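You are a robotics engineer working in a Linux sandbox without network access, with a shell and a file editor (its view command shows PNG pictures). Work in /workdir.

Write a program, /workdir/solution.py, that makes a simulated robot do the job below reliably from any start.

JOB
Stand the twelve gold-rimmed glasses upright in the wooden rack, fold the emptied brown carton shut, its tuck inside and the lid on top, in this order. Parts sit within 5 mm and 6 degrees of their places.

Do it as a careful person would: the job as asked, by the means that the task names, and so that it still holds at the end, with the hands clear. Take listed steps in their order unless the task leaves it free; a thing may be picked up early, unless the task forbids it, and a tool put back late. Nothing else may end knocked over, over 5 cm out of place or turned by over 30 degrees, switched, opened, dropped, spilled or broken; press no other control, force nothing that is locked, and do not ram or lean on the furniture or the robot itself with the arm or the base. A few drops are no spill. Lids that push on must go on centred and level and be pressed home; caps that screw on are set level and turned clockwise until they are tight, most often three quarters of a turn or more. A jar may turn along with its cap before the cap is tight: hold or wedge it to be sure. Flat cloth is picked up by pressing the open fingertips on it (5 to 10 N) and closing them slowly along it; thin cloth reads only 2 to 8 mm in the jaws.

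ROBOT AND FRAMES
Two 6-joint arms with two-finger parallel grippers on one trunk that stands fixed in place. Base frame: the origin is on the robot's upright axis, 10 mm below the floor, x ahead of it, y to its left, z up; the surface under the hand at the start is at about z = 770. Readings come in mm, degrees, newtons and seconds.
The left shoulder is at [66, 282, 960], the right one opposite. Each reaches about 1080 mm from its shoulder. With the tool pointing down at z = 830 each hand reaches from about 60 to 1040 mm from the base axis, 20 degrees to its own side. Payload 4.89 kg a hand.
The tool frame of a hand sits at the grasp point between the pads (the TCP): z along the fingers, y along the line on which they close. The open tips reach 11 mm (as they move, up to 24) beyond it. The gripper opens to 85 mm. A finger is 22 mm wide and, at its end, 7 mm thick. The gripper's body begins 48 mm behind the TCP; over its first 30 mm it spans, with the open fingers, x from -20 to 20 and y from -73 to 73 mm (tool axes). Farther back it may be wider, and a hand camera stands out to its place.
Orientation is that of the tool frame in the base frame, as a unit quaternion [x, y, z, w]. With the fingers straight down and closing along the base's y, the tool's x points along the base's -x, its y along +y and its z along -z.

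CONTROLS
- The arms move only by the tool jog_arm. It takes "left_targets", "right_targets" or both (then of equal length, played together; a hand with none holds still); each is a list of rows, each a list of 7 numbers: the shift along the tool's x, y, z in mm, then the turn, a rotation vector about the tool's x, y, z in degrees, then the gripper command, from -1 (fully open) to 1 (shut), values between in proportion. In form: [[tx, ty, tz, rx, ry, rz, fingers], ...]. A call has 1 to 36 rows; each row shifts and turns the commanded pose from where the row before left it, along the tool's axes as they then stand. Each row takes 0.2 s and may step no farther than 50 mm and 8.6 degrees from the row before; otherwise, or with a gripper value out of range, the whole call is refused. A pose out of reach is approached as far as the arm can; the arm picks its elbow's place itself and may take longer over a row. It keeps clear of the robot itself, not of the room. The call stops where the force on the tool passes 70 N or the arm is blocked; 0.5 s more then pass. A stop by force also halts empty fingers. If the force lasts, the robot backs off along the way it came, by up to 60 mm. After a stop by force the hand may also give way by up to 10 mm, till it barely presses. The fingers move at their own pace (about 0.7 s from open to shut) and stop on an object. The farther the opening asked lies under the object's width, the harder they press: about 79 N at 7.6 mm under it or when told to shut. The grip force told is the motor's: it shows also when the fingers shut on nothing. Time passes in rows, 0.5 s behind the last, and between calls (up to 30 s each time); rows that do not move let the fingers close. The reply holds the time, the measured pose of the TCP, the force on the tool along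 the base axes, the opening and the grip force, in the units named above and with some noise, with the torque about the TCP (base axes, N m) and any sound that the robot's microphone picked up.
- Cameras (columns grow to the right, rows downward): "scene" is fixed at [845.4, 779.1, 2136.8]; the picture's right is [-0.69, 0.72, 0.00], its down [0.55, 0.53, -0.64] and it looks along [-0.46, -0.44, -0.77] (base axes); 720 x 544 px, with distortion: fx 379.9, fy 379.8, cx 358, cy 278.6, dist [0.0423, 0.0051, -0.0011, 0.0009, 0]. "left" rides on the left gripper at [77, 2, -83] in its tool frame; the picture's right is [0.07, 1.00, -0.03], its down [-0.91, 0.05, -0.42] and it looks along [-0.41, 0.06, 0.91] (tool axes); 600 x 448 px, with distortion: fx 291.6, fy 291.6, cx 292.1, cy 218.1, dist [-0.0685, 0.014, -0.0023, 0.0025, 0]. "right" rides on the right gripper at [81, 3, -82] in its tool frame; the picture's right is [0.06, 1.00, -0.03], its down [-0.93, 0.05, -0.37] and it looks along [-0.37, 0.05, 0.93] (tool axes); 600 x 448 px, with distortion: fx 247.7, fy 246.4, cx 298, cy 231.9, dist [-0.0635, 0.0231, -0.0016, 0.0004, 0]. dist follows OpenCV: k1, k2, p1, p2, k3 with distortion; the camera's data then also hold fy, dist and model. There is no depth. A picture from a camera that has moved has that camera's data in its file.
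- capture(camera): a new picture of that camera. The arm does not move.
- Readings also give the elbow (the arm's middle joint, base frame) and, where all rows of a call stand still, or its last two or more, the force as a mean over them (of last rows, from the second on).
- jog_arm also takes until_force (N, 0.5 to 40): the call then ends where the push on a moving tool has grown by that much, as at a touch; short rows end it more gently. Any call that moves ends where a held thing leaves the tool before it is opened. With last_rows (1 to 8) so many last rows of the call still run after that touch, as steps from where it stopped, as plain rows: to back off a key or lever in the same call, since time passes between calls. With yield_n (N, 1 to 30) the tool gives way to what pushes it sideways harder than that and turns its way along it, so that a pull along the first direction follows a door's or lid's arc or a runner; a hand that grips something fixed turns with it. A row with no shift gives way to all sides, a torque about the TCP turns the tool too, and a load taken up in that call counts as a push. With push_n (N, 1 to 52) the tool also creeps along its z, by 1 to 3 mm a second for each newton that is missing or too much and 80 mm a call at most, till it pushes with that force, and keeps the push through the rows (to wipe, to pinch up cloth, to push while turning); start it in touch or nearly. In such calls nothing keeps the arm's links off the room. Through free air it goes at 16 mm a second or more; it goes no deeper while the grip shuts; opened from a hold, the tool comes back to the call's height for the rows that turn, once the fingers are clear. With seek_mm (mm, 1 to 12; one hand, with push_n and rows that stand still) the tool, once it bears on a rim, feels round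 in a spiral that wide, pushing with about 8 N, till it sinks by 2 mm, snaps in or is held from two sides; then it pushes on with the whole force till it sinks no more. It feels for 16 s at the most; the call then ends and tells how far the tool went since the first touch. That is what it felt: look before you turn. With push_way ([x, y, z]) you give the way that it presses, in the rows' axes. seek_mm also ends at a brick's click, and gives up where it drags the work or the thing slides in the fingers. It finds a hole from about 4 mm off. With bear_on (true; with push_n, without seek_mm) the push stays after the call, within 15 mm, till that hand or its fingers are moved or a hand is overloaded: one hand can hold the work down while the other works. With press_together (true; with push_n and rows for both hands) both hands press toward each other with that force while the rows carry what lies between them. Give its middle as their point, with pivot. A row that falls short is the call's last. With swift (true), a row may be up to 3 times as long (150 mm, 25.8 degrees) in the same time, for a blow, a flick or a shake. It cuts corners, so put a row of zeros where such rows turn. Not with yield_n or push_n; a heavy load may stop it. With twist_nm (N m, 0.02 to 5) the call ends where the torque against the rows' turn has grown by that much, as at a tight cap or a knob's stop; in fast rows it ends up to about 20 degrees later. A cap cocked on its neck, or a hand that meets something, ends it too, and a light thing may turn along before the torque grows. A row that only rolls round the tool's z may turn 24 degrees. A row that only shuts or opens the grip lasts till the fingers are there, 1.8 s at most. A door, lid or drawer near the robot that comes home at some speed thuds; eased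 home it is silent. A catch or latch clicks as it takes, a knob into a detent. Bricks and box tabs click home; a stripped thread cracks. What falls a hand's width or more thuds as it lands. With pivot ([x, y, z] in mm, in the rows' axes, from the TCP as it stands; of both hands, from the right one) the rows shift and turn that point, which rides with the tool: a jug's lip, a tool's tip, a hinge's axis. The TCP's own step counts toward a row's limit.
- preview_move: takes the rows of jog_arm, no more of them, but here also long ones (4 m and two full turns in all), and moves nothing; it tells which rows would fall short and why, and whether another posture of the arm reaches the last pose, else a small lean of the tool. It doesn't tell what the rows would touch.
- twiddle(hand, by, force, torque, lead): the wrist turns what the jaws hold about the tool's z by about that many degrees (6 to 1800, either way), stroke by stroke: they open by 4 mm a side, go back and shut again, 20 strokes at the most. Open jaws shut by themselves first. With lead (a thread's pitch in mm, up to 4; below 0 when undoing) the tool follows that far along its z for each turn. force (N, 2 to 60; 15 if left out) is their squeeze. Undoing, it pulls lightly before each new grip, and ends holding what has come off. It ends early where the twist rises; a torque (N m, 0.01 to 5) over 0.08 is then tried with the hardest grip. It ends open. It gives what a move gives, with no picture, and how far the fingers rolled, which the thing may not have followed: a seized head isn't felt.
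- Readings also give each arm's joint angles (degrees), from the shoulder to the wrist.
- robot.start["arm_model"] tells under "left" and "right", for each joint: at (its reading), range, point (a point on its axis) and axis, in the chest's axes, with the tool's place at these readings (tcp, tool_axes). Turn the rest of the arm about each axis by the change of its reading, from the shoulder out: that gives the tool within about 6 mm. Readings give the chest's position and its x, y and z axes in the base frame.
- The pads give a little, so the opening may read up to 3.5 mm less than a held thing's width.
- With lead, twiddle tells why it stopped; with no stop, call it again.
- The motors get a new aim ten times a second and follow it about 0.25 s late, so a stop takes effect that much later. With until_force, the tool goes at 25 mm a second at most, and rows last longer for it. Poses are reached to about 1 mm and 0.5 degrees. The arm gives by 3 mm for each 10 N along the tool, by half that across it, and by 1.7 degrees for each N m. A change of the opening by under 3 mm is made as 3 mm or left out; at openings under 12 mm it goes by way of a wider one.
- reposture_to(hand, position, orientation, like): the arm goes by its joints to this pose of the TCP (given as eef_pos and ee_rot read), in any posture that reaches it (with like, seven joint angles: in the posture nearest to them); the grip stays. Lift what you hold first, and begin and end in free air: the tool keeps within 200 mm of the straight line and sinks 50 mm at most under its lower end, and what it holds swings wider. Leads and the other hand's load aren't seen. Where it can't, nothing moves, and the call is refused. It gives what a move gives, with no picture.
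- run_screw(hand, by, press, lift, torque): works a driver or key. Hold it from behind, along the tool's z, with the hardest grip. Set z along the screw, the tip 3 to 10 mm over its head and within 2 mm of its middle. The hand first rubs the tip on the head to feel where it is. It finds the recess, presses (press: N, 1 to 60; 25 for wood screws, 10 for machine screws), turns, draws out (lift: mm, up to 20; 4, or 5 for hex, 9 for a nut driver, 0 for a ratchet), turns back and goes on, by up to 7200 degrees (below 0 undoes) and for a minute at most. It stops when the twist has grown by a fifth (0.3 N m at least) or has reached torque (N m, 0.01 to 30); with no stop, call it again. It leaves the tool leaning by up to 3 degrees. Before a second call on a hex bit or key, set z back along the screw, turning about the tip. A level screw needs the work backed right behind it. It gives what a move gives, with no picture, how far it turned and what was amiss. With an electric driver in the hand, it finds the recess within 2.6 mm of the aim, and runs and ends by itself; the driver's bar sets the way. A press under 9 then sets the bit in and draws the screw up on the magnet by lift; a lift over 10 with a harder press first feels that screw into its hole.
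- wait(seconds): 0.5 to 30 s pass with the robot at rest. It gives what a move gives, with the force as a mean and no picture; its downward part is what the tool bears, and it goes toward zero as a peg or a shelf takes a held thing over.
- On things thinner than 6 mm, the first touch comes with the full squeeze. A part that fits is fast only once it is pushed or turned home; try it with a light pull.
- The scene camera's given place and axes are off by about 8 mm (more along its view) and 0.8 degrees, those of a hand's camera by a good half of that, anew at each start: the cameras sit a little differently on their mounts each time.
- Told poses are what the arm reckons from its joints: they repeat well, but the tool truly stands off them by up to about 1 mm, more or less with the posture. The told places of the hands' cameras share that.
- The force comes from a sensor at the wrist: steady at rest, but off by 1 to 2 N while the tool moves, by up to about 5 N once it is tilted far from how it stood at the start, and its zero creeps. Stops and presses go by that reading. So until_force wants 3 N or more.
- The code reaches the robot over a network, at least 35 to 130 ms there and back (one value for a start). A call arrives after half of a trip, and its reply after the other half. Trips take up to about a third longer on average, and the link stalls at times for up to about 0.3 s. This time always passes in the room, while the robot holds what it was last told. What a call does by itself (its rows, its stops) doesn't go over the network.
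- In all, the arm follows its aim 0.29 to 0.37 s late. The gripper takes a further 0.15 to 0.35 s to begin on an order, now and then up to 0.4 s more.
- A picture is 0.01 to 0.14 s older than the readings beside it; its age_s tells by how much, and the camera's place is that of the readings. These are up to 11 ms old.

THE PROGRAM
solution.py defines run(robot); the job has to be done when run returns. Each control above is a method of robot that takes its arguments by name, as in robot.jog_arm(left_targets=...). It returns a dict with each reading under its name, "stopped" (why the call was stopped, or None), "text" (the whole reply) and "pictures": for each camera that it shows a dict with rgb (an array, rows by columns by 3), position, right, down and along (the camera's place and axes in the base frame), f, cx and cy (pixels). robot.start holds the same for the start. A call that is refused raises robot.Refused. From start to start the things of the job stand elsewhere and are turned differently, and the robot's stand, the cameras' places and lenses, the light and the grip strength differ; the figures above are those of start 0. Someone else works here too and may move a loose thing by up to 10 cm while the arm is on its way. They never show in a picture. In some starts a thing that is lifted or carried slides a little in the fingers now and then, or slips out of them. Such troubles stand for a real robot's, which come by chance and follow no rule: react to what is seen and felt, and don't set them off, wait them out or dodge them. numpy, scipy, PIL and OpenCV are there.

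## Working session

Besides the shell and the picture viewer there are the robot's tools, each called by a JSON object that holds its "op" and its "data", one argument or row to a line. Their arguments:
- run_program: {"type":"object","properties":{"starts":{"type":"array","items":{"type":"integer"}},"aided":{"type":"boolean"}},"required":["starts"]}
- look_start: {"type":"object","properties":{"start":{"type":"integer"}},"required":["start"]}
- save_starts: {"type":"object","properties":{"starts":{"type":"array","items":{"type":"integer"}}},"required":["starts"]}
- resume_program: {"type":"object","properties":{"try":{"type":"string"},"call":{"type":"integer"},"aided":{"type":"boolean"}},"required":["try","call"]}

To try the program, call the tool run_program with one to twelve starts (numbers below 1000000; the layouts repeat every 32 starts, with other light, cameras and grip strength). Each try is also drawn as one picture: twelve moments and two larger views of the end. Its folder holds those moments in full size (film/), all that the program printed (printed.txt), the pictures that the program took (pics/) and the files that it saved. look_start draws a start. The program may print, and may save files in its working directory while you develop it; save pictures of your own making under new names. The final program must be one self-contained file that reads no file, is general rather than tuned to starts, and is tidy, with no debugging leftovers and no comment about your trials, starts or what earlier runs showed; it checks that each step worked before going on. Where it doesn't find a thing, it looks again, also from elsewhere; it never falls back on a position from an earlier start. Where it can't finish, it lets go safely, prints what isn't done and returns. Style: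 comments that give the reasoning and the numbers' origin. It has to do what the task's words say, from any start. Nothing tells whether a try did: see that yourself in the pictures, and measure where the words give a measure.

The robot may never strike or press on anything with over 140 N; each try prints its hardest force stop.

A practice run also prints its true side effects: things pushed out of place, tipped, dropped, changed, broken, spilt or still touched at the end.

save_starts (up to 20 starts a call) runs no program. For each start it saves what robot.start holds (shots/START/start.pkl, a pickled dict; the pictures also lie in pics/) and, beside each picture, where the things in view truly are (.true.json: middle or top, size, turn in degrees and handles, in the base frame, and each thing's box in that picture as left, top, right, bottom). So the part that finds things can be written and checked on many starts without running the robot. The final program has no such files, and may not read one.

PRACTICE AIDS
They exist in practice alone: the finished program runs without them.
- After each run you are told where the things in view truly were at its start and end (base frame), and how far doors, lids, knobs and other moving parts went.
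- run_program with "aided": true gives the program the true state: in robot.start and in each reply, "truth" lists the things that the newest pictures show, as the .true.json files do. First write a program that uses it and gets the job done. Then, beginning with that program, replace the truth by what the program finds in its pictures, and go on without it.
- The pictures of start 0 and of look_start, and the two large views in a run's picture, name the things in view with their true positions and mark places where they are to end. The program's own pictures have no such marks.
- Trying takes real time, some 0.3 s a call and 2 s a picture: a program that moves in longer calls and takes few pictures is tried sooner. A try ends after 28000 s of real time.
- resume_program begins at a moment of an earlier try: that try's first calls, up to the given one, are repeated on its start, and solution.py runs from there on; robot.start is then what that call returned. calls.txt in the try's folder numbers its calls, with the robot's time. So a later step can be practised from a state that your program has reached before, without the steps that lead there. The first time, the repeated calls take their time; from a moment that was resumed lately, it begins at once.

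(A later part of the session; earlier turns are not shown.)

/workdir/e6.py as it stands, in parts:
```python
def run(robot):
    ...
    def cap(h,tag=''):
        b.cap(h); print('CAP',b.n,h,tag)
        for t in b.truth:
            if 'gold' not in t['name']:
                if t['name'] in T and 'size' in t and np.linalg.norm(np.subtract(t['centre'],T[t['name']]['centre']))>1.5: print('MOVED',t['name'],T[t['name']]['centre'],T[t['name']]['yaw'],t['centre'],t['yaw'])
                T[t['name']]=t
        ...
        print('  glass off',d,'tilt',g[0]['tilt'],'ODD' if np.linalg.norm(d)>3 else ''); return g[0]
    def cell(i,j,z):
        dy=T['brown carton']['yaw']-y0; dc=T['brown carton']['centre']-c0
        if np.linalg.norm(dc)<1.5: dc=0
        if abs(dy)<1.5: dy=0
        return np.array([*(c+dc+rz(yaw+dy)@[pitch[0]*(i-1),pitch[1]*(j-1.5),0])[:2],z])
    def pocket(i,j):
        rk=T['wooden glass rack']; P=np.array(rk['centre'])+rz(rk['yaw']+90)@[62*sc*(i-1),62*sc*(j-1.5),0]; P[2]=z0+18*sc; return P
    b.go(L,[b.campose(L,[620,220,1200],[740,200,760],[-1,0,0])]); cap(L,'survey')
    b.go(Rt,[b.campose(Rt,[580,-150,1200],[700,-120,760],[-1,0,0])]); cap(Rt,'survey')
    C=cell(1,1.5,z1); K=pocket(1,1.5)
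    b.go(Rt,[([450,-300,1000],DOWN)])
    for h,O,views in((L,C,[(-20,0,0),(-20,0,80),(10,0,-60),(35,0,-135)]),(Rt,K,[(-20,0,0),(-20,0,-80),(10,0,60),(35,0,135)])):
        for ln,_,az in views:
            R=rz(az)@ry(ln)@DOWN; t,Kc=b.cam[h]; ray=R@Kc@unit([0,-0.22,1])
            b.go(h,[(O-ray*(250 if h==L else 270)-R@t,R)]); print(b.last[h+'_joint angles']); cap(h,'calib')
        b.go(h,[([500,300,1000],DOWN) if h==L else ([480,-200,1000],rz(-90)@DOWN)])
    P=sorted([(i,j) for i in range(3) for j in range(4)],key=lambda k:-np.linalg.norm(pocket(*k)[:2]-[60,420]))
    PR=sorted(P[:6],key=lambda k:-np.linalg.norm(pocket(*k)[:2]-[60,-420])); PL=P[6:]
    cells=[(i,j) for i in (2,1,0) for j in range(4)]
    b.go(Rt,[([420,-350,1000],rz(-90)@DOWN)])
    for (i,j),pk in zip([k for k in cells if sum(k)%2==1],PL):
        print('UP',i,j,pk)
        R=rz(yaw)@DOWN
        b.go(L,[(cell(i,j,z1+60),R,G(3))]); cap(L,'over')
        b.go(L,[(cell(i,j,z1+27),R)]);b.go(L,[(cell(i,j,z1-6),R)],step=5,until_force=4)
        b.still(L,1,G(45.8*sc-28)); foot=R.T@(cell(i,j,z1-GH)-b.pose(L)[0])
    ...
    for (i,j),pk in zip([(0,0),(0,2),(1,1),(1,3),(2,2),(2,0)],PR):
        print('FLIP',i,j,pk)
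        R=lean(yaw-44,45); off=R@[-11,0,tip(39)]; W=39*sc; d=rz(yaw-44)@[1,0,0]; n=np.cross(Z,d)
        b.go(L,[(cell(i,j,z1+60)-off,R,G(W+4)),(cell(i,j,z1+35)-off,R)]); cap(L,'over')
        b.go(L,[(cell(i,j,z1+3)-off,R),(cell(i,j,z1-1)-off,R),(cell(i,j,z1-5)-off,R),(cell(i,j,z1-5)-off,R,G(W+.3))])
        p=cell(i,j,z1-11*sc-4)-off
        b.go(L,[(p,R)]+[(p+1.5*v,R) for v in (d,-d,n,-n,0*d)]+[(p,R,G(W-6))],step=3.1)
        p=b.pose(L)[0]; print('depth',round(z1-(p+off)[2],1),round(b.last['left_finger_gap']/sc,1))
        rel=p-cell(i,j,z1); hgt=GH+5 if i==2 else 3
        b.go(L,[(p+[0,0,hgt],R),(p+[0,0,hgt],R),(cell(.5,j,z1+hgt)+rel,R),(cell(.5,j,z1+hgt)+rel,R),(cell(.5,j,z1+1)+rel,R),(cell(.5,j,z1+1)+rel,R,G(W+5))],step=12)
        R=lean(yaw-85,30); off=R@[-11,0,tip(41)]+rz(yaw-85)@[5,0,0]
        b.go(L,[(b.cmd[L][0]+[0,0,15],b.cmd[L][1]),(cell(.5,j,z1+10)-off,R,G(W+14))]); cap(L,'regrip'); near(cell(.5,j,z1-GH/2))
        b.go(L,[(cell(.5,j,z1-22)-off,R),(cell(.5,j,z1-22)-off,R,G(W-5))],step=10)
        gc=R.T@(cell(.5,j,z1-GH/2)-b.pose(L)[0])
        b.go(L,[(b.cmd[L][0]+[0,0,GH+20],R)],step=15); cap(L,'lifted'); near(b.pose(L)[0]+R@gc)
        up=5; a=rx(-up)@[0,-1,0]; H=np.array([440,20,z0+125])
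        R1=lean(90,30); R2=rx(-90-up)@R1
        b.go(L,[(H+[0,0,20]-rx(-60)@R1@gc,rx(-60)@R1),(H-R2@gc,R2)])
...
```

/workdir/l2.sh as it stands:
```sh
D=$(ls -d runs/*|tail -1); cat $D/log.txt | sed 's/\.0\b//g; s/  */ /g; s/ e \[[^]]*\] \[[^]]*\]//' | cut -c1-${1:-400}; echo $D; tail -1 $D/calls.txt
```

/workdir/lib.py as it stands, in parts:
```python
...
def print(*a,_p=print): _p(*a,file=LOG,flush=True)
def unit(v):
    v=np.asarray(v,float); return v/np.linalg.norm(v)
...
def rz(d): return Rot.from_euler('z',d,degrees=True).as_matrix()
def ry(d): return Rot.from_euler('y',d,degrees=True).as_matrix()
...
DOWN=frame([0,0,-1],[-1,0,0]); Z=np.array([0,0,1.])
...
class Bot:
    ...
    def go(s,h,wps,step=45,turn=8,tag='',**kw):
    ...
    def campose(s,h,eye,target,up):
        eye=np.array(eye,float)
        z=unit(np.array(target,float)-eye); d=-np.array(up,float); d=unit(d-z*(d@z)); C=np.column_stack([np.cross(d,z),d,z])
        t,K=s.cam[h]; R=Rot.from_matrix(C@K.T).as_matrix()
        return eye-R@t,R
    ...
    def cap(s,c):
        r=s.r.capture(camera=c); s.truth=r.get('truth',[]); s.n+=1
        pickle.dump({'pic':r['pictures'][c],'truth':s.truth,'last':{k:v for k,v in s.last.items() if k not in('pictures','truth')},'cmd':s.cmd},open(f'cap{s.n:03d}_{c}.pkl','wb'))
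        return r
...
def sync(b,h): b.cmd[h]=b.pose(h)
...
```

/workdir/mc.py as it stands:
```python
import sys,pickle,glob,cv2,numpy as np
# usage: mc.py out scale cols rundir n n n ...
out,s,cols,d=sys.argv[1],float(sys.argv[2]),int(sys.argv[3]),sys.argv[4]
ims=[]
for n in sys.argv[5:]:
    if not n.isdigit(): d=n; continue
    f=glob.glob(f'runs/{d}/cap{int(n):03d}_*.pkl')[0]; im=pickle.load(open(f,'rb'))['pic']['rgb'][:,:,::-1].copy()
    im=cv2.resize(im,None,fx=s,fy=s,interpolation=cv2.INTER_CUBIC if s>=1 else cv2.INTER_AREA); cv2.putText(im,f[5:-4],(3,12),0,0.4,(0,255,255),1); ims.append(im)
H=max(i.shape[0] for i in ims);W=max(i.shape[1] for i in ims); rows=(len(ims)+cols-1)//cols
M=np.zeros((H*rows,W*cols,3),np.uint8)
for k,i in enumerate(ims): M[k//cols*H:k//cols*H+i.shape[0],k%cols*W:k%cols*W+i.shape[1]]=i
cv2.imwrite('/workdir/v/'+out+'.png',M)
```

View /workdir/v/a.png

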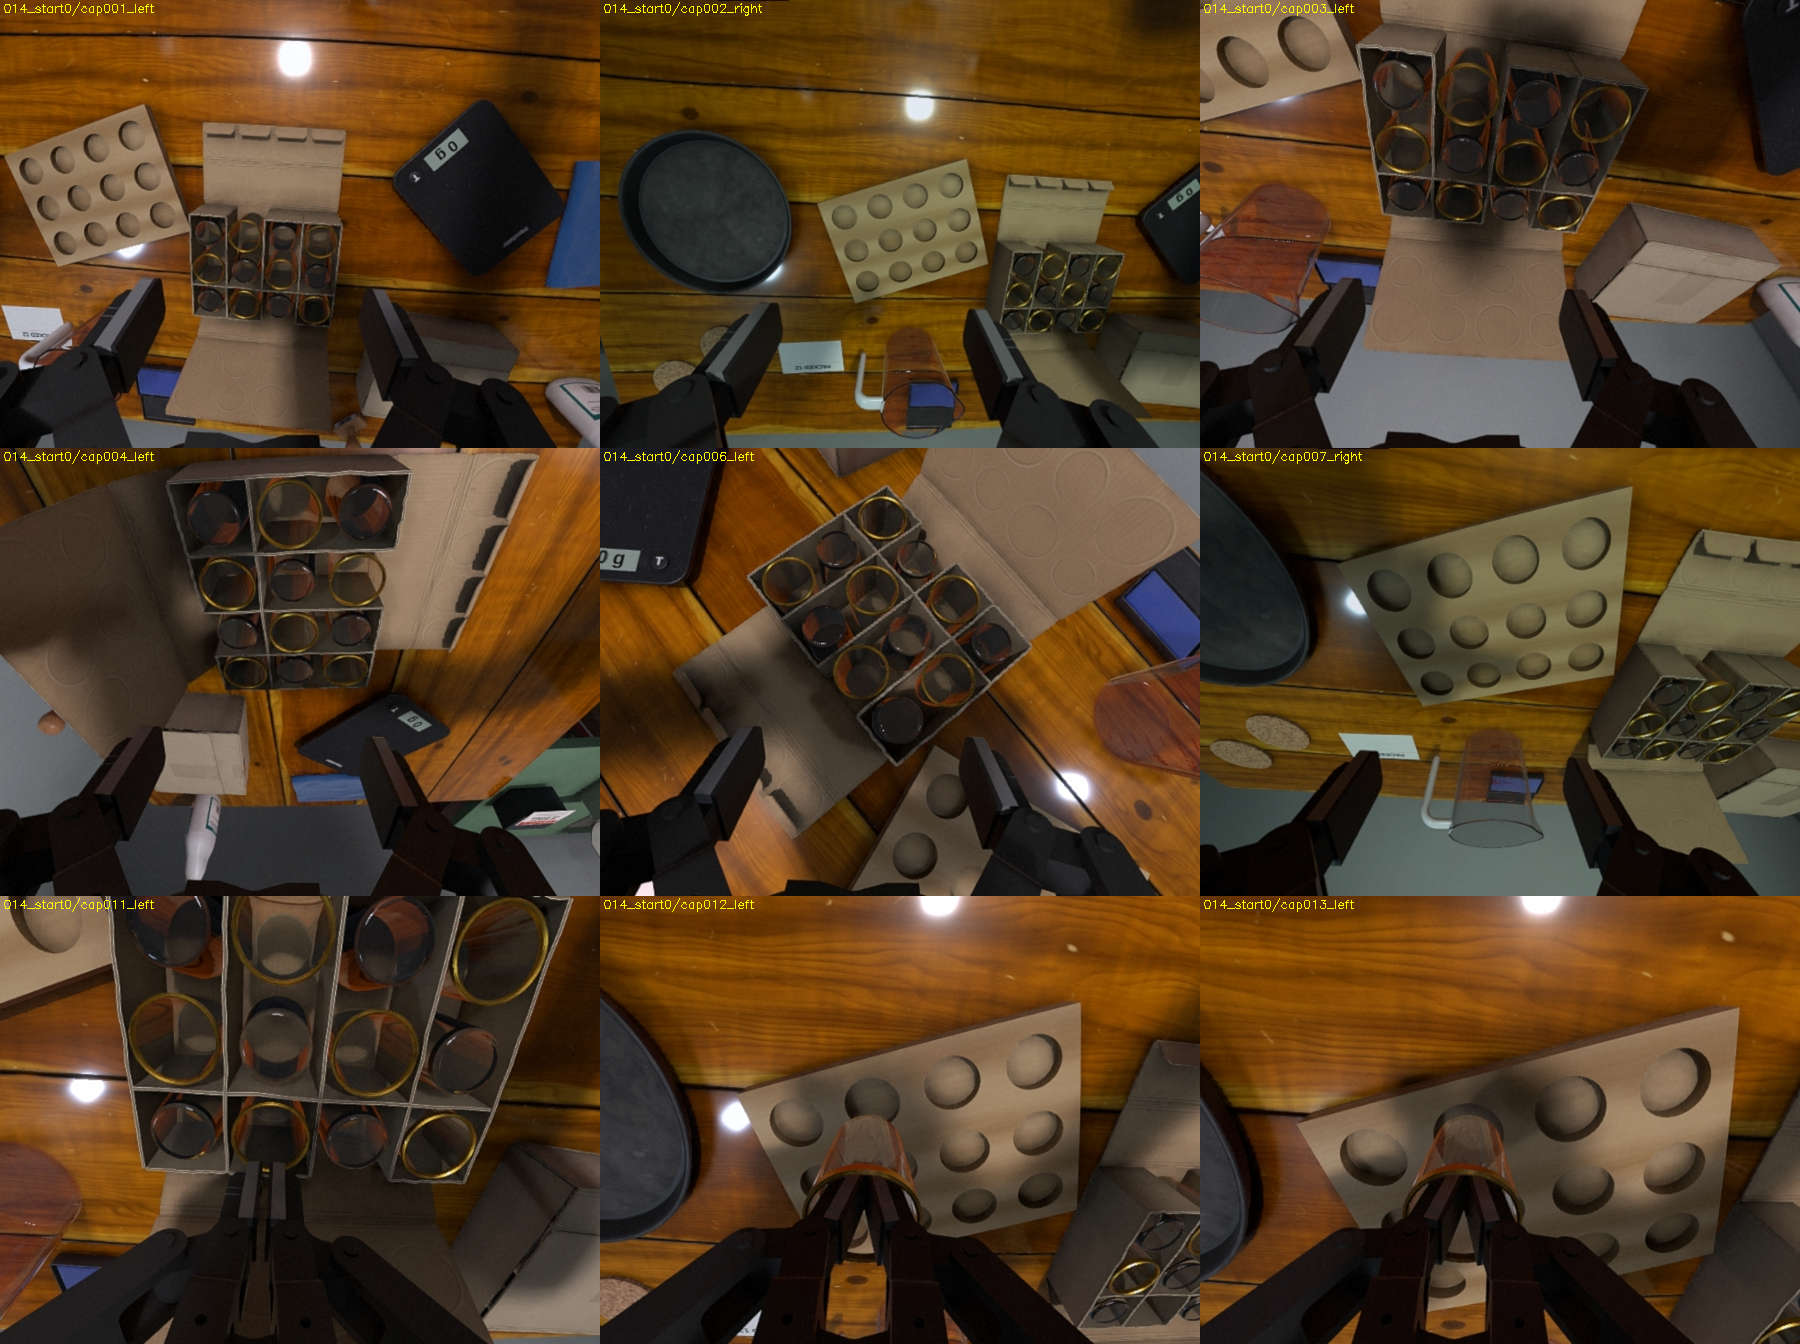

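```bash
cd /workdir && python mc.py a 1 3 014_start0 35 36 37 38 39 40 41 34 62
```

```text
(no output)
```

View /workdir/v/a.png

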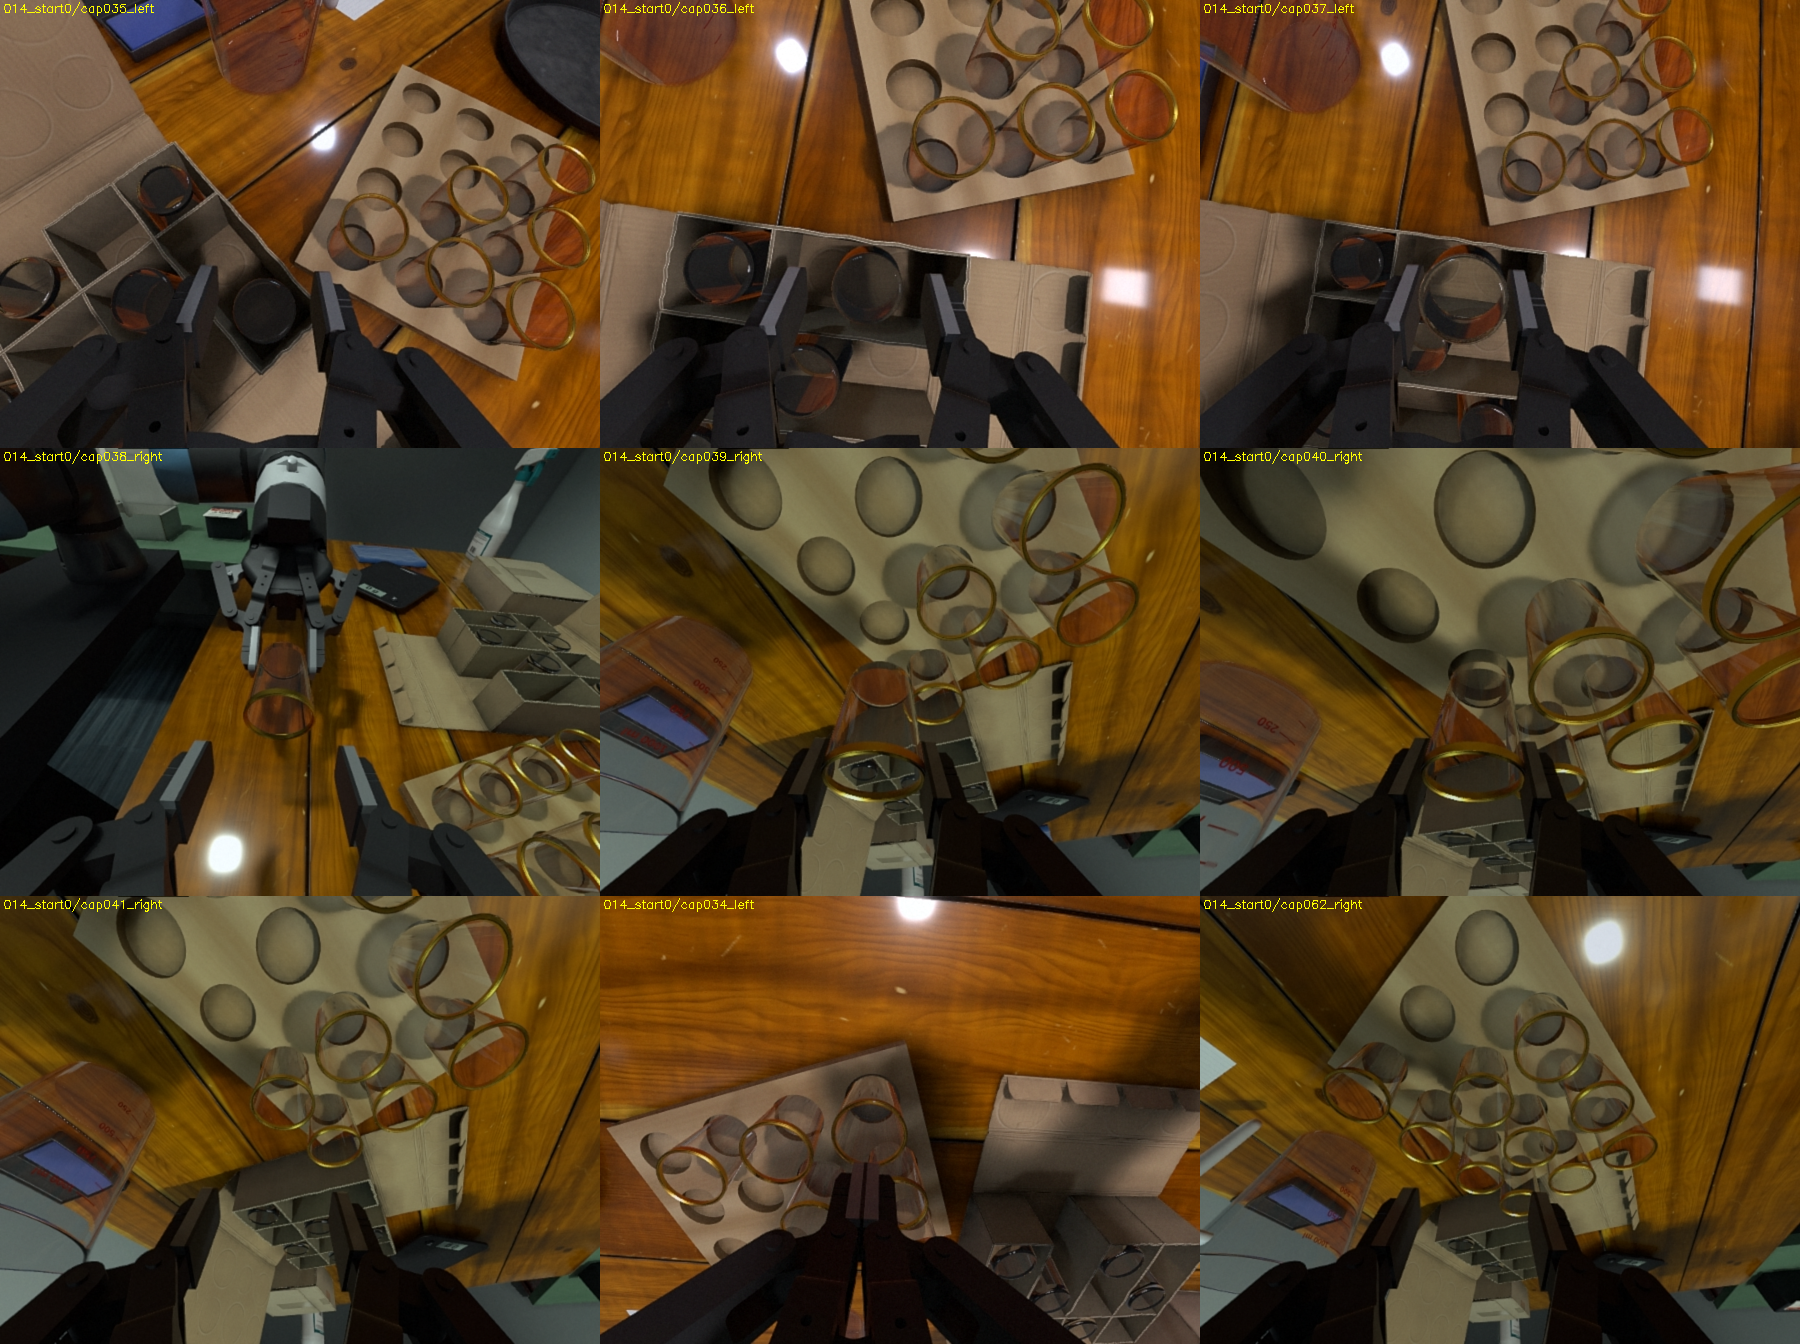

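```bash
cd /workdir && python - <<'E'
s=open('e6.py').read()
# calibration views and flap staging
a=s.index("    b.go(L,[b.campose(L,[620"); b=s.index("    P=sorted(")
s=s[:a]+'''    b.go(Rt,[b.campose(Rt,[580,-150,1200],[700,-120,760],[-1,0,0])]); cap(Rt,'survey')
    b.go(L,[b.campose(L,[600,170,1200],[720,140,760],[-1,0,0])]); cap(L,'survey')
    C=cell(1,1.5,z1); K=pocket(1,1.5)
    b.go(Rt,[([420,-350,1000],rz(-90)@DOWN)])
    for h,O,views in((L,(C+K)/2,[(-5,0,0),(15,0,90),(5,0,-70),(30,0,-150)]),(Rt,K,[(-10,0,0),(15,0,-90),(5,0,70),(30,0,150)])):
        for ln,_,az in views:
            R=rz(az)@ry(ln)@DOWN; t,Kc=b.cam[h]; ray=R@Kc@unit([0,-0.22,1])
            b.go(h,[(O-ray*290-R@t,R)]); print(b.last[h+'_joint angles']); cap(h,'calib')
        b.go(h,[([500,300,1000],DOWN) if h==L else ([480,-200,1000],rz(-90)@DOWN)])
'''+s[b:]
s=s.replace("rel=p-cell(i,j,z1); hgt=GH+5 if i==2 else 3","rel=p-cell(i,j,z1); hgt=GH+11 if i==2 else 3; ii,j=(-1.27,1) if i==2 else (.5,j)").replace("cell(.5,j","cell(ii,j")
s=s.replace("        b.cap(h); print('CAP'","        if tag in('over','calib','carry'): sync(b,h)\n        b.cap(h); print('CAP'")
open('e40.py','w').write(s)
E
cat lib.py e40.py > solution.py
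```

```text
(no output)
```

{"op": "run_program", "data": {
  "starts": [5,6,7,12,16,21],
  "aided": true
}}

```text
start 5: the program ran to its end; ended at 523 s after 267 calls; force stops 0; side effects: none; picture: runs/059_start5/film.png
truly, at the start (base frame, mm): wooden glass rack middle [678.0, -113.0, 778.0], turned -87.0 degrees; gold-rimmed shot glass middle [837.0, 233.0, 802.0], turned -89.0 degrees; gold-rimmed shot glass middle [837.0, 183.0, 802.0], turned -89.0 degrees; gold-rimmed shot glass middle [838.0, 133.0, 802.0], turned -89.0 degrees; gold-rimmed shot glass middle [839.0, 83.0, 802.0], turned -89.0 degrees; gold-rimmed shot glass middle [785.0, 232.0, 802.0], turned -89.0 degrees; gold-rimmed shot glass middle [786.0, 182.0, 802.0], turned -89.0 degrees; gold-rimmed shot glass middle [786.0, 132.0, 802.0], turned -89.0 degrees; gold-rimmed shot glass middle [787.0, 82.0, 802.0], turned -89.0 degrees; gold-rimmed shot glass middle [733.0, 232.0, 802.0], turned -89.0 degrees; gold-rimmed shot glass middle [734.0, 182.0, 802.0], turned -89.0 degrees; gold-rimmed shot glass middle [735.0, 131.0, 802.0], turned -89.0 degrees; gold-rimmed shot glass middle [735.0, 81.0, 802.0], turned -89.0 degrees; brown carton middle [786.0, 157.0, 801.0], turned -89.0 degrees; kitchen scale tare button middle [603.0, 420.0, 788.0], slid to -0.0 (shut 0.0, open 2.0); kitchen scale middle [689.0, 475.0, 778.0], turned -90.0 degrees
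truly, at the end (base frame, mm): wooden glass rack middle [678.0, -113.0, 778.0], turned -87.0 degrees; gold-rimmed shot glass middle [621.0, -147.0, 808.0], turned -89.0 degrees; gold-rimmed shot glass middle [682.0, -204.0, 808.0], turned 55.0 degrees; gold-rimmed shot glass middle [734.0, -21.0, 808.0], turned -92.0 degrees; gold-rimmed shot glass middle [622.0, -207.0, 808.0], turned 54.0 degrees; gold-rimmed shot glass middle [679.0, -143.0, 808.0], turned 54.0 degrees; gold-rimmed shot glass middle [673.0, -22.0, 808.0], turned -93.0 degrees; gold-rimmed shot glass middle [744.0, -199.0, 808.0], turned 63.0 degrees; gold-rimmed shot glass middle [677.0, -82.0, 808.0], turned -90.0 degrees; gold-rimmed shot glass middle [613.0, -26.0, 808.0], turned -91.0 degrees; gold-rimmed shot glass middle [738.0, -140.0, 808.0], turned 56.0 degrees; gold-rimmed shot glass middle [617.0, -86.0, 808.0], turned -90.0 degrees; gold-rimmed shot glass middle [736.0, -81.0, 808.0], turned 55.0 degrees; brown carton middle [786.0, 159.0, 801.0], turned -89.0 degrees; brown carton lid middle [923.0, 162.0, 879.0], turned to 60.4 degrees (shut 0.0, open 100.0); brown carton back wall middle [888.0, 161.0, 795.0], turned to 42.3 degrees (shut 0.0, open 90.0)
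truly, parts that move: kitchen scale tare button slides from 0 (shut) to 2 (open) mm: -0 at the start, -0 to -0 on the way, -0 at the end; brown carton slotted tuck turns from 0 (shut) to 80 (open) degrees: 40 at the start, 40 to 40.1 on the way, 40.1 at the end; brown carton front wall turns from 0 (shut) to 90 (open) degrees: 90 at the start, 90 to 90 on the way, 90 at the end; brown carton lid turns from 0 (shut) to 100 (open) degrees: 60 at the start, 60 to 60.4 on the way, 60.4 at the end; brown carton top flap turns from 0 (shut) to 100 (open) degrees: 87 at the start, 87 to 88.5 on the way, 88.5 at the end; brown carton back wall turns from 0 (shut) to 90 (open) degrees: 40.1 at the start, 40.1 to 42.3 on the way, 42.3 at the end

start 6: the program ran to its end; ended at 553 s after 267 calls; force stops 0; side effects: none; picture: runs/059_start6/film.png
truly, at the start (base frame, mm): wooden glass rack middle [711.0, -20.0, 761.0], turned -72.0 degrees; gold-rimmed shot glass middle [834.0, 348.0, 787.0], turned -94.0 degrees; gold-rimmed shot glass middle [830.0, 293.0, 787.0], turned -95.0 degrees; gold-rimmed shot glass middle [825.0, 238.0, 787.0], turned -94.0 degrees; gold-rimmed shot glass middle [821.0, 183.0, 787.0], turned -95.0 degrees; gold-rimmed shot glass middle [778.0, 352.0, 787.0], turned -95.0 degrees; gold-rimmed shot glass middle [773.0, 297.0, 787.0], turned -94.0 degrees; gold-rimmed shot glass middle [769.0, 242.0, 787.0], turned -95.0 degrees; gold-rimmed shot glass middle [765.0, 187.0, 787.0], turned -94.0 degrees; gold-rimmed shot glass middle [721.0, 356.0, 787.0], turned -94.0 degrees; gold-rimmed shot glass middle [717.0, 302.0, 787.0], turned -95.0 degrees; gold-rimmed shot glass middle [712.0, 247.0, 787.0], turned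 -94.0 degrees; gold-rimmed shot glass middle [708.0, 192.0, 787.0], turned -95.0 degrees; brown carton middle [771.0, 270.0, 786.0], turned -94.0 degrees; kitchen scale tare button middle [534.0, 527.0, 770.0], slid to -0.0 (shut 0.0, open 2.0); brown carton slotted tuck middle [565.0, 286.0, 764.0], turned to 40.0 degrees (shut 0.0, open 80.0)
truly, at the end (base frame, mm): wooden glass rack middle [711.0, -20.0, 761.0], turned -72.0 degrees; gold-rimmed shot glass middle [699.0, 12.0, 794.0], turned -94.0 degrees; gold-rimmed shot glass middle [742.0, -114.0, 794.0], turned 67.0 degrees; gold-rimmed shot glass middle [660.0, -73.0, 794.0], turned -96.0 degrees; gold-rimmed shot glass middle [679.0, -135.0, 794.0], turned 68.0 degrees; gold-rimmed shot glass middle [722.0, -51.0, 794.0], turned 68.0 degrees; gold-rimmed shot glass middle [640.0, -10.0, 794.0], turned -95.0 degrees; gold-rimmed shot glass middle [805.0, -93.0, 794.0], turned 67.0 degrees; gold-rimmed shot glass middle [742.0, 96.0, 794.0], turned -95.0 degrees; gold-rimmed shot glass middle [615.0, 55.0, 794.0], turned -95.0 degrees; gold-rimmed shot glass middle [785.0, -30.0, 794.0], turned 68.0 degrees; gold-rimmed shot glass middle [682.0, 75.0, 794.0], turned -94.0 degrees; gold-rimmed shot glass middle [764.0, 34.0, 794.0], turned 68.0 degrees; brown carton middle [771.0, 270.0, 786.0], turned -94.0 degrees; brown carton lid middle [922.0, 260.0, 872.0], turned to 60.6 degrees (shut 0.0, open 100.0); brown carton back wall middle [882.0, 262.0, 780.0], turned to 42.5 degrees (shut 0.0, open 90.0)
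truly, parts that move: kitchen scale tare button slides from 0 (shut) to 2 (open) mm: -0 at the start, -0 to -0 on the way, -0 at the end; brown carton slotted tuck turns from 0 (shut) to 80 (open) degrees: 40 at the start, 40 to 40.2 on the way, 40.2 at the end; brown carton lid turns from 0 (shut) to 100 (open) degrees: 60 at the start, 60 to 60.6 on the way, 60.6 at the end; brown carton front wall turns from 0 (shut) to 90 (open) degrees: 90 at the start, 90 to 90 on the way, 90 at the end; brown carton back wall turns from 0 (shut) to 90 (open) degrees: 40.2 at the start, 40.2 to 42.5 on the way, 42.5 at the end; brown carton top flap turns from 0 (shut) to 100 (open) degrees: 87.1 at the start, 87.1 to 89.2 on the way, 89.2 at the end

start 7: the program ran to its end; ended at 507 s after 267 calls; force stops 0; side effects: none; picture: runs/059_start7/film.png
truly, at the start (base frame, mm): wooden glass rack middle [655.0, -73.0, 767.0], turned -88.0 degrees; gold-rimmed shot glass middle [794.0, 294.0, 792.0], turned -90.0 degrees; gold-rimmed shot glass middle [794.0, 241.0, 792.0], turned -90.0 degrees; gold-rimmed shot glass middle [794.0, 188.0, 792.0], turned -90.0 degrees; gold-rimmed shot glass middle [794.0, 136.0, 792.0], turned -90.0 degrees; gold-rimmed shot glass middle [740.0, 294.0, 792.0], turned -90.0 degrees; gold-rimmed shot glass middle [740.0, 241.0, 792.0], turned -90.0 degrees; gold-rimmed shot glass middle [740.0, 188.0, 792.0], turned -90.0 degrees; gold-rimmed shot glass middle [740.0, 136.0, 792.0], turned -90.0 degrees; gold-rimmed shot glass middle [686.0, 294.0, 792.0], turned -90.0 degrees; gold-rimmed shot glass middle [686.0, 241.0, 792.0], turned -90.0 degrees; gold-rimmed shot glass middle [686.0, 189.0, 792.0],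 turned -90.0 degrees; gold-rimmed shot glass middle [685.0, 136.0, 792.0], turned -90.0 degrees; brown carton middle [740.0, 215.0, 791.0], turned -90.0 degrees; kitchen scale tare button middle [556.0, 481.0, 776.0], slid to -0.0 (shut 0.0, open 2.0); kitchen scale middle [653.0, 511.0, 766.0], turned -106.0 degrees
truly, at the end (base frame, mm): wooden glass rack middle [655.0, -73.0, 766.0], turned -88.0 degrees; gold-rimmed shot glass middle [655.0, -42.0, 798.0], turned -90.0 degrees; gold-rimmed shot glass middle [659.0, -170.0, 798.0], turned 52.0 degrees; gold-rimmed shot glass middle [716.0, 25.0, 798.0], turned -89.0 degrees; gold-rimmed shot glass middle [596.0, -171.0, 798.0], turned 53.0 degrees; gold-rimmed shot glass middle [657.0, -104.0, 798.0], turned 51.0 degrees; gold-rimmed shot glass middle [653.0, 22.0, 798.0], turned -89.0 degrees; gold-rimmed shot glass middle [722.0, -166.0, 798.0], turned 52.0 degrees; gold-rimmed shot glass middle [594.0, -108.0, 798.0], turned -90.0 degrees; gold-rimmed shot glass middle [590.0, 21.0, 798.0], turned -90.0 degrees; gold-rimmed shot glass middle [719.0, -102.0, 798.0], turned 53.0 degrees; gold-rimmed shot glass middle [591.0, -43.0, 798.0], turned -88.0 degrees; gold-rimmed shot glass middle [718.0, -39.0, 798.0], turned 52.0 degrees; brown carton middle [740.0, 217.0, 791.0], turned -90.0 degrees; brown carton lid middle [884.0, 217.0, 874.0], turned to 60.4 degrees (shut 0.0, open 100.0); brown carton back wall middle [847.0, 217.0, 785.0], turned to 42.1 degrees (shut 0.0, open 90.0)
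truly, parts that move: kitchen scale tare button slides from 0 (shut) to 2 (open) mm: -0 at the start, -0 to -0 on the way, -0 at the end; brown carton lid turns from 0 (shut) to 100 (open) degrees: 60 at the start, 60 to 60.4 on the way, 60.4 at the end; brown carton front wall turns from 0 (shut) to 90 (open) degrees: 90 at the start, 90 to 90 on the way, 90 at the end; brown carton back wall turns from 0 (shut) to 90 (open) degrees: 40.1 at the start, 40.1 to 42.1 on the way, 42.1 at the end; brown carton slotted tuck turns from 0 (shut) to 80 (open) degrees: 40 at the start, 40 to 40.1 on the way, 40.1 at the end; brown carton top flap turns from 0 (shut) to 100 (open) degrees: 87.1 at the start, 87.1 to 88.5 on the way, 88.5 at the end

start 12: the program ran to its end; ended at 531 s after 267 calls; force stops 0; side effects: none; picture: runs/059_start12/film.png
truly, at the start (base frame, mm): wooden glass rack middle [707.0, -47.0, 775.0], turned -91.0 degrees; gold-rimmed shot glass middle [843.0, 309.0, 802.0], turned -90.0 degrees; gold-rimmed shot glass middle [843.0, 254.0, 802.0], turned -90.0 degrees; gold-rimmed shot glass middle [844.0, 198.0, 802.0], turned -90.0 degrees; gold-rimmed shot glass middle [844.0, 143.0, 802.0], turned -90.0 degrees; gold-rimmed shot glass middle [786.0, 309.0, 802.0], turned -90.0 degrees; gold-rimmed shot glass middle [786.0, 253.0, 802.0], turned -90.0 degrees; gold-rimmed shot glass middle [787.0, 198.0, 802.0], turned -90.0 degrees; gold-rimmed shot glass middle [787.0, 143.0, 802.0], turned -90.0 degrees; gold-rimmed shot glass middle [729.0, 308.0, 802.0], turned -90.0 degrees; gold-rimmed shot glass middle [730.0, 253.0, 802.0], turned -90.0 degrees; gold-rimmed shot glass middle [730.0, 197.0, 802.0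], turned -90.0 degrees; gold-rimmed shot glass middle [730.0, 142.0, 802.0], turned -90.0 degrees; brown carton middle [787.0, 226.0, 801.0], turned -90.0 degrees; brown carton slotted tuck middle [579.0, 224.0, 779.0], turned to 40.0 degrees (shut 0.0, open 80.0); brown carton top flap middle [600.0, 224.0, 769.0], turned to 87.1 degrees (shut 0.0, open 100.0)
truly, at the end (base frame, mm): wooden glass rack middle [707.0, -47.0, 775.0], turned -91.0 degrees; gold-rimmed shot glass middle [706.0, -13.0, 808.0], turned -90.0 degrees; gold-rimmed shot glass middle [704.0, -147.0, 808.0], turned 50.0 degrees; gold-rimmed shot glass middle [774.0, 52.0, 808.0], turned -89.0 degrees; gold-rimmed shot glass middle [638.0, -146.0, 808.0], turned 49.0 degrees; gold-rimmed shot glass middle [706.0, -81.0, 808.0], turned 46.0 degrees; gold-rimmed shot glass middle [710.0, 54.0, 808.0], turned -90.0 degrees; gold-rimmed shot glass middle [771.0, -149.0, 808.0], turned 48.0 degrees; gold-rimmed shot glass middle [638.0, -79.0, 808.0], turned -90.0 degrees; gold-rimmed shot glass middle [641.0, 54.0, 808.0], turned -90.0 degrees; gold-rimmed shot glass middle [773.0, -81.0, 808.0], turned 50.0 degrees; gold-rimmed shot glass middle [639.0, -12.0, 808.0], turned -90.0 degrees; gold-rimmed shot glass middle [776.0, -15.0, 808.0], turned 49.0 degrees; brown carton middle [787.0, 226.0, 801.0], turned -90.0 degrees; brown carton lid middle [938.0, 227.0, 888.0], turned to 60.5 degrees (shut 0.0, open 100.0); brown carton back wall middle [899.0, 227.0, 795.0], turned to 42.0 degrees (shut 0.0, open 90.0)
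truly, parts that move: brown carton slotted tuck turns from 0 (shut) to 80 (open) degrees: 40 at the start, 40 to 40.2 on the way, 40.2 at the end; brown carton top flap turns from 0 (shut) to 100 (open) degrees: 87.1 at the start, 87.1 to 88.7 on the way, 88.7 at the end; brown carton front wall turns from 0 (shut) to 90 (open) degrees: 90 at the start, 90 to 90 on the way, 90 at the end; brown carton lid turns from 0 (shut) to 100 (open) degrees: 60 at the start, 60 to 60.5 on the way, 60.5 at the end; brown carton back wall turns from 0 (shut) to 90 (open) degrees: 40.2 at the start, 40.2 to 42 on the way, 42 at the end

start 16: the program ran to its end; ended at 546 s after 267 calls; force stops 0; side effects: none; picture: runs/059_start16/film.png
truly, at the start (base frame, mm): wooden glass rack middle [705.0, 3.0, 767.0], turned -63.0 degrees; gold-rimmed shot glass middle [805.0, 365.0, 791.0], turned -84.0 degrees; gold-rimmed shot glass middle [810.0, 314.0, 791.0], turned -84.0 degrees; gold-rimmed shot glass middle [815.0, 263.0, 791.0], turned -84.0 degrees; gold-rimmed shot glass middle [820.0, 212.0, 791.0], turned -84.0 degrees; gold-rimmed shot glass middle [752.0, 359.0, 791.0], turned -84.0 degrees; gold-rimmed shot glass middle [758.0, 308.0, 791.0], turned -84.0 degrees; gold-rimmed shot glass middle [763.0, 258.0, 791.0], turned -84.0 degrees; gold-rimmed shot glass middle [768.0, 207.0, 791.0], turned -84.0 degrees; gold-rimmed shot glass middle [700.0, 354.0, 791.0], turned -84.0 degrees; gold-rimmed shot glass middle [705.0, 303.0, 791.0], turned -84.0 degrees; gold-rimmed shot glass middle [711.0, 252.0, 791.0], turned -84.0 degrees; gold-rimmed shot glass middle [716.0, 202.0, 791.0], turned -84.0 degrees; brown carton middle [760.0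, 283.0, 790.0], turned -84.0 degrees; kitchen scale tare button middle [572.0, 501.0, 777.0], slid to -0.0 (shut 0.0, open 2.0); kitchen scale middle [636.0, 581.0, 767.0], turned -71.0 degrees
truly, at the end (base frame, mm): wooden glass rack middle [705.0, 3.0, 767.0], turned -63.0 degrees; gold-rimmed shot glass middle [689.0, 30.0, 797.0], turned -85.0 degrees; gold-rimmed shot glass middle [746.0, -79.0, 797.0], turned 85.0 degrees; gold-rimmed shot glass middle [664.0, -52.0, 797.0], turned -85.0 degrees; gold-rimmed shot glass middle [692.0, -107.0, 797.0], turned 79.0 degrees; gold-rimmed shot glass middle [719.0, -24.0, 797.0], turned 76.0 degrees; gold-rimmed shot glass middle [637.0, 3.0, 797.0], turned -84.0 degrees; gold-rimmed shot glass middle [802.0, -51.0, 797.0], turned 75.0 degrees; gold-rimmed shot glass middle [719.0, 114.0, 797.0], turned -85.0 degrees; gold-rimmed shot glass middle [610.0, 58.0, 797.0], turned -84.0 degrees; gold-rimmed shot glass middle [773.0, 5.0, 797.0], turned 77.0 degrees; gold-rimmed shot glass middle [662.0, 85.0, 797.0], turned -84.0 degrees; gold-rimmed shot glass middle [746.0, 59.0, 797.0], turned 76.0 degrees; brown carton middle [761.0, 284.0, 790.0], turned -84.0 degrees; brown carton lid middle [901.0, 298.0, 870.0], turned to 60.5 degrees (shut 0.0, open 100.0); brown carton back wall middle [864.0, 295.0, 785.0], turned to 43.0 degrees (shut 0.0, open 90.0)
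truly, parts that move: kitchen scale tare button slides from 0 (shut) to 2 (open) mm: -0 at the start, -0 to -0 on the way, -0 at the end; brown carton lid turns from 0 (shut) to 100 (open) degrees: 60 at the start, 60 to 60.5 on the way, 60.5 at the end; brown carton slotted tuck turns from 0 (shut) to 80 (open) degrees: 40 at the start, 40 to 40.1 on the way, 40.1 at the end; brown carton back wall turns from 0 (shut) to 90 (open) degrees: 40.1 at the start, 40.1 to 43 on the way, 43 at the end; brown carton top flap turns from 0 (shut) to 100 (open) degrees: 87 at the start, 87 to 88.6 on the way, 88.6 at the end; brown carton front wall turns from 0 (shut) to 90 (open) degrees: 90 at the start, 90 to 90 on the way, 90 at the end

start 21: the program ran to its end; ended at 531 s after 267 calls; force stops 0; side effects: none; picture: runs/059_start21/film.png
truly, at the start (base frame, mm): wooden glass rack middle [706.0, -91.0, 766.0], turned -98.0 degrees; gold-rimmed shot glass middle [810.0, 282.0, 792.0], turned -83.0 degrees; gold-rimmed shot glass middle [817.0, 229.0, 792.0], turned -83.0 degrees; gold-rimmed shot glass middle [824.0, 177.0, 792.0], turned -83.0 degrees; gold-rimmed shot glass middle [831.0, 124.0, 792.0], turned -83.0 degrees; gold-rimmed shot glass middle [756.0, 275.0, 792.0], turned -83.0 degrees; gold-rimmed shot glass middle [763.0, 222.0, 792.0], turned -83.0 degrees; gold-rimmed shot glass middle [770.0, 170.0, 792.0], turned -83.0 degrees; gold-rimmed shot glass middle [776.0, 117.0, 792.0], turned -83.0 degrees; gold-rimmed shot glass middle [702.0, 268.0, 792.0], turned -83.0 degrees; gold-rimmed shot glass middle [709.0, 215.0, 792.0], turned -83.0 degrees; gold-rimmed shot glass middle [715.0, 163.0, 792.0], turned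 -83.0 degrees; gold-rimmed shot glass middle [722.0, 110.0, 792.0], turned -83.0 degrees; brown carton middle [766.0, 196.0, 791.0], turned -83.0 degrees; kitchen scale tare button middle [604.0, 446.0, 776.0], slid to -0.0 (shut 0.0, open 2.0); kitchen scale middle [685.0, 508.0, 766.0], turned -85.0 degrees
truly, at the end (base frame, mm): wooden glass rack middle [706.0, -91.0, 766.0], turned -98.0 degrees; gold-rimmed shot glass middle [711.0, -59.0, 798.0], turned -83.0 degrees; gold-rimmed shot glass middle [701.0, -123.0, 798.0], turned 41.0 degrees; gold-rimmed shot glass middle [629.0, -178.0, 798.0], turned -81.0 degrees; gold-rimmed shot glass middle [692.0, -185.0, 798.0], turned 43.0 degrees; gold-rimmed shot glass middle [756.0, -195.0, 798.0], turned 41.0 degrees; gold-rimmed shot glass middle [720.0, 4.0, 798.0], turned -83.0 degrees; gold-rimmed shot glass middle [766.0, -130.0, 798.0], turned 41.0 degrees; gold-rimmed shot glass middle [638.0, -113.0, 798.0], turned -81.0 degrees; gold-rimmed shot glass middle [655.0, 13.0, 798.0], turned -84.0 degrees; gold-rimmed shot glass middle [774.0, -68.0, 798.0], turned 42.0 degrees; gold-rimmed shot glass middle [647.0, -51.0, 798.0], turned -83.0 degrees; gold-rimmed shot glass middle [783.0, -3.0, 798.0], turned 42.0 degrees; brown carton middle [767.0, 197.0, 791.0], turned -82.0 degrees; brown carton lid middle [911.0, 216.0, 874.0], turned to 60.5 degrees (shut 0.0, open 100.0); brown carton back wall middle [874.0, 211.0, 785.0], turned to 42.3 degrees (shut 0.0, open 90.0)
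truly, parts that move: kitchen scale tare button slides from 0 (shut) to 2 (open) mm: -0 at the start, -0 to -0 on the way, -0 at the end; brown carton lid turns from 0 (shut) to 100 (open) degrees: 60 at the start, 60 to 60.5 on the way, 60.5 at the end; brown carton front wall turns from 0 (shut) to 90 (open) degrees: 90 at the start, 90 to 90 on the way, 90 at the end; brown carton back wall turns from 0 (shut) to 90 (open) degrees: 40.2 at the start, 40.2 to 42.3 on the way, 42.3 at the end; brown carton slotted tuck turns from 0 (shut) to 80 (open) degrees: 40 at the start, 40 to 40.1 on the way, 40.1 at the end; brown carton top flap turns from 0 (shut) to 100 (open) degrees: 87.1 at the start, 87.1 to 88.8 on the way, 88.8 at the end
```

```bash
cd /workdir; for s in 5 6 7 12 16 21; do echo "== $s"; grep -h "MOVED\|ODD\|LOST\|NOGLASS\|heard" runs/059_start$s/log.txt | cut -c1-120 | tr '\n' ';'; echo; grep "^depth\|^sunk" runs/059_start$s/log.txt | sed 's/\(\.[0-9]\)[0-9]*/\1/g; s/sunk /s/; s/depth /d/' | tr '\n' ';'; echo; grep "glass off" runs/059_start$s/log.txt | awk '{print $NF}' | sort | uniq -c | tr '\n' ';' | sed 's/  */ /g'; echo; done
```

```text
== 5
MOVED brown carton [786.0, 157.0, 801.0] -89.0 [786.0, 159.0, 801.0] -89.0;  glass off [2.33 2.11 0.6 ] tilt 180 ODD;
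s9.6;s9.2;s9.1;s9.0;s9.1;s9.0;d9.7 38.2;s9.6;d10.1 38.4;s9.0;d10.1 38.4;s9.3;d10.1 38.2;s9.4;d10.3 38.4;s9.0;d10.2 38.2;s9.4;
 13 0; 19 1; 11 180; 4 2; 4 85; 2 86; 1 ODD;
== 6
  glass off [-1.38  2.29  1.7 ] tilt 180 ODD;
s10.6;s10.0;s10.1;s9.7;s10.3;s9.9;d10.3 38.0;s11.2;d10.5 38.0;s11.7;d10.6 38.4;s11.7;d10.8 38.4;s11.1;d10.6 38.0;s10.8;d10.7 38.0;s11.5;
 17 0; 7 1; 11 180; 7 2; 5 3; 6 85; 1 ODD;
== 7

s9.4;s9.4;s9.5;s9.3;s9.4;s9.4;d10.7 38.1;s10.3;d10.8 38.1;s9.3;d10.8 38.1;s9.9;d11.0 38.1;s10.8;d10.7 38.1;s10.3;d10.9 38.1;s9.9;
 20 0; 8 1; 12 180; 8 2; 5 85; 1 86;
== 12
  glass off [ 0. -1. -3.] tilt 86 ODD;
s10.3;s10.7;s10.8;s10.7;s10.7;s10.1;d10.6 38.2;s10.0;d10.4 38.2;s11.0;d10.9 38.2;s11.4;d10.7 38.2;s10.2;d10.8 38.2;s10.1;d10.7 38.2;s11.3;
 17 0; 7 1; 12 180; 8 2; 4 3; 5 85; 1 ODD;
== 16
  glass off [-1.96  2.82  2.1 ] tilt 180 ODD;  glass off [0. 3. 2.] tilt 85 ODD;
s9.6;s9.9;s9.7;s9.6;s9.7;s9.7;d9.6 38.3;s9.5;d9.7 38.3;s10.3;d9.9 38.3;s9.2;d9.7 38.3;s9.7;d9.5 38.3;s10.1;d9.7 38.3;s10.0;
 18 0; 10 1; 3 179; 8 180; 8 2; 1 84; 4 85; 2 ODD;
== 21

s10.0;s10.1;s10.0;s9.7;s10.0;s9.7;d10.4 38.5;s11.3;d10.0 38.5;s10.5;d10.0 38.5;s11.0;d10.3 38.5;s11.2;d10.2 38.5;s9.6;d10.1 38.1;s10.2;
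 26 0; 10 1; 12 180; 1 84; 5 85;
```

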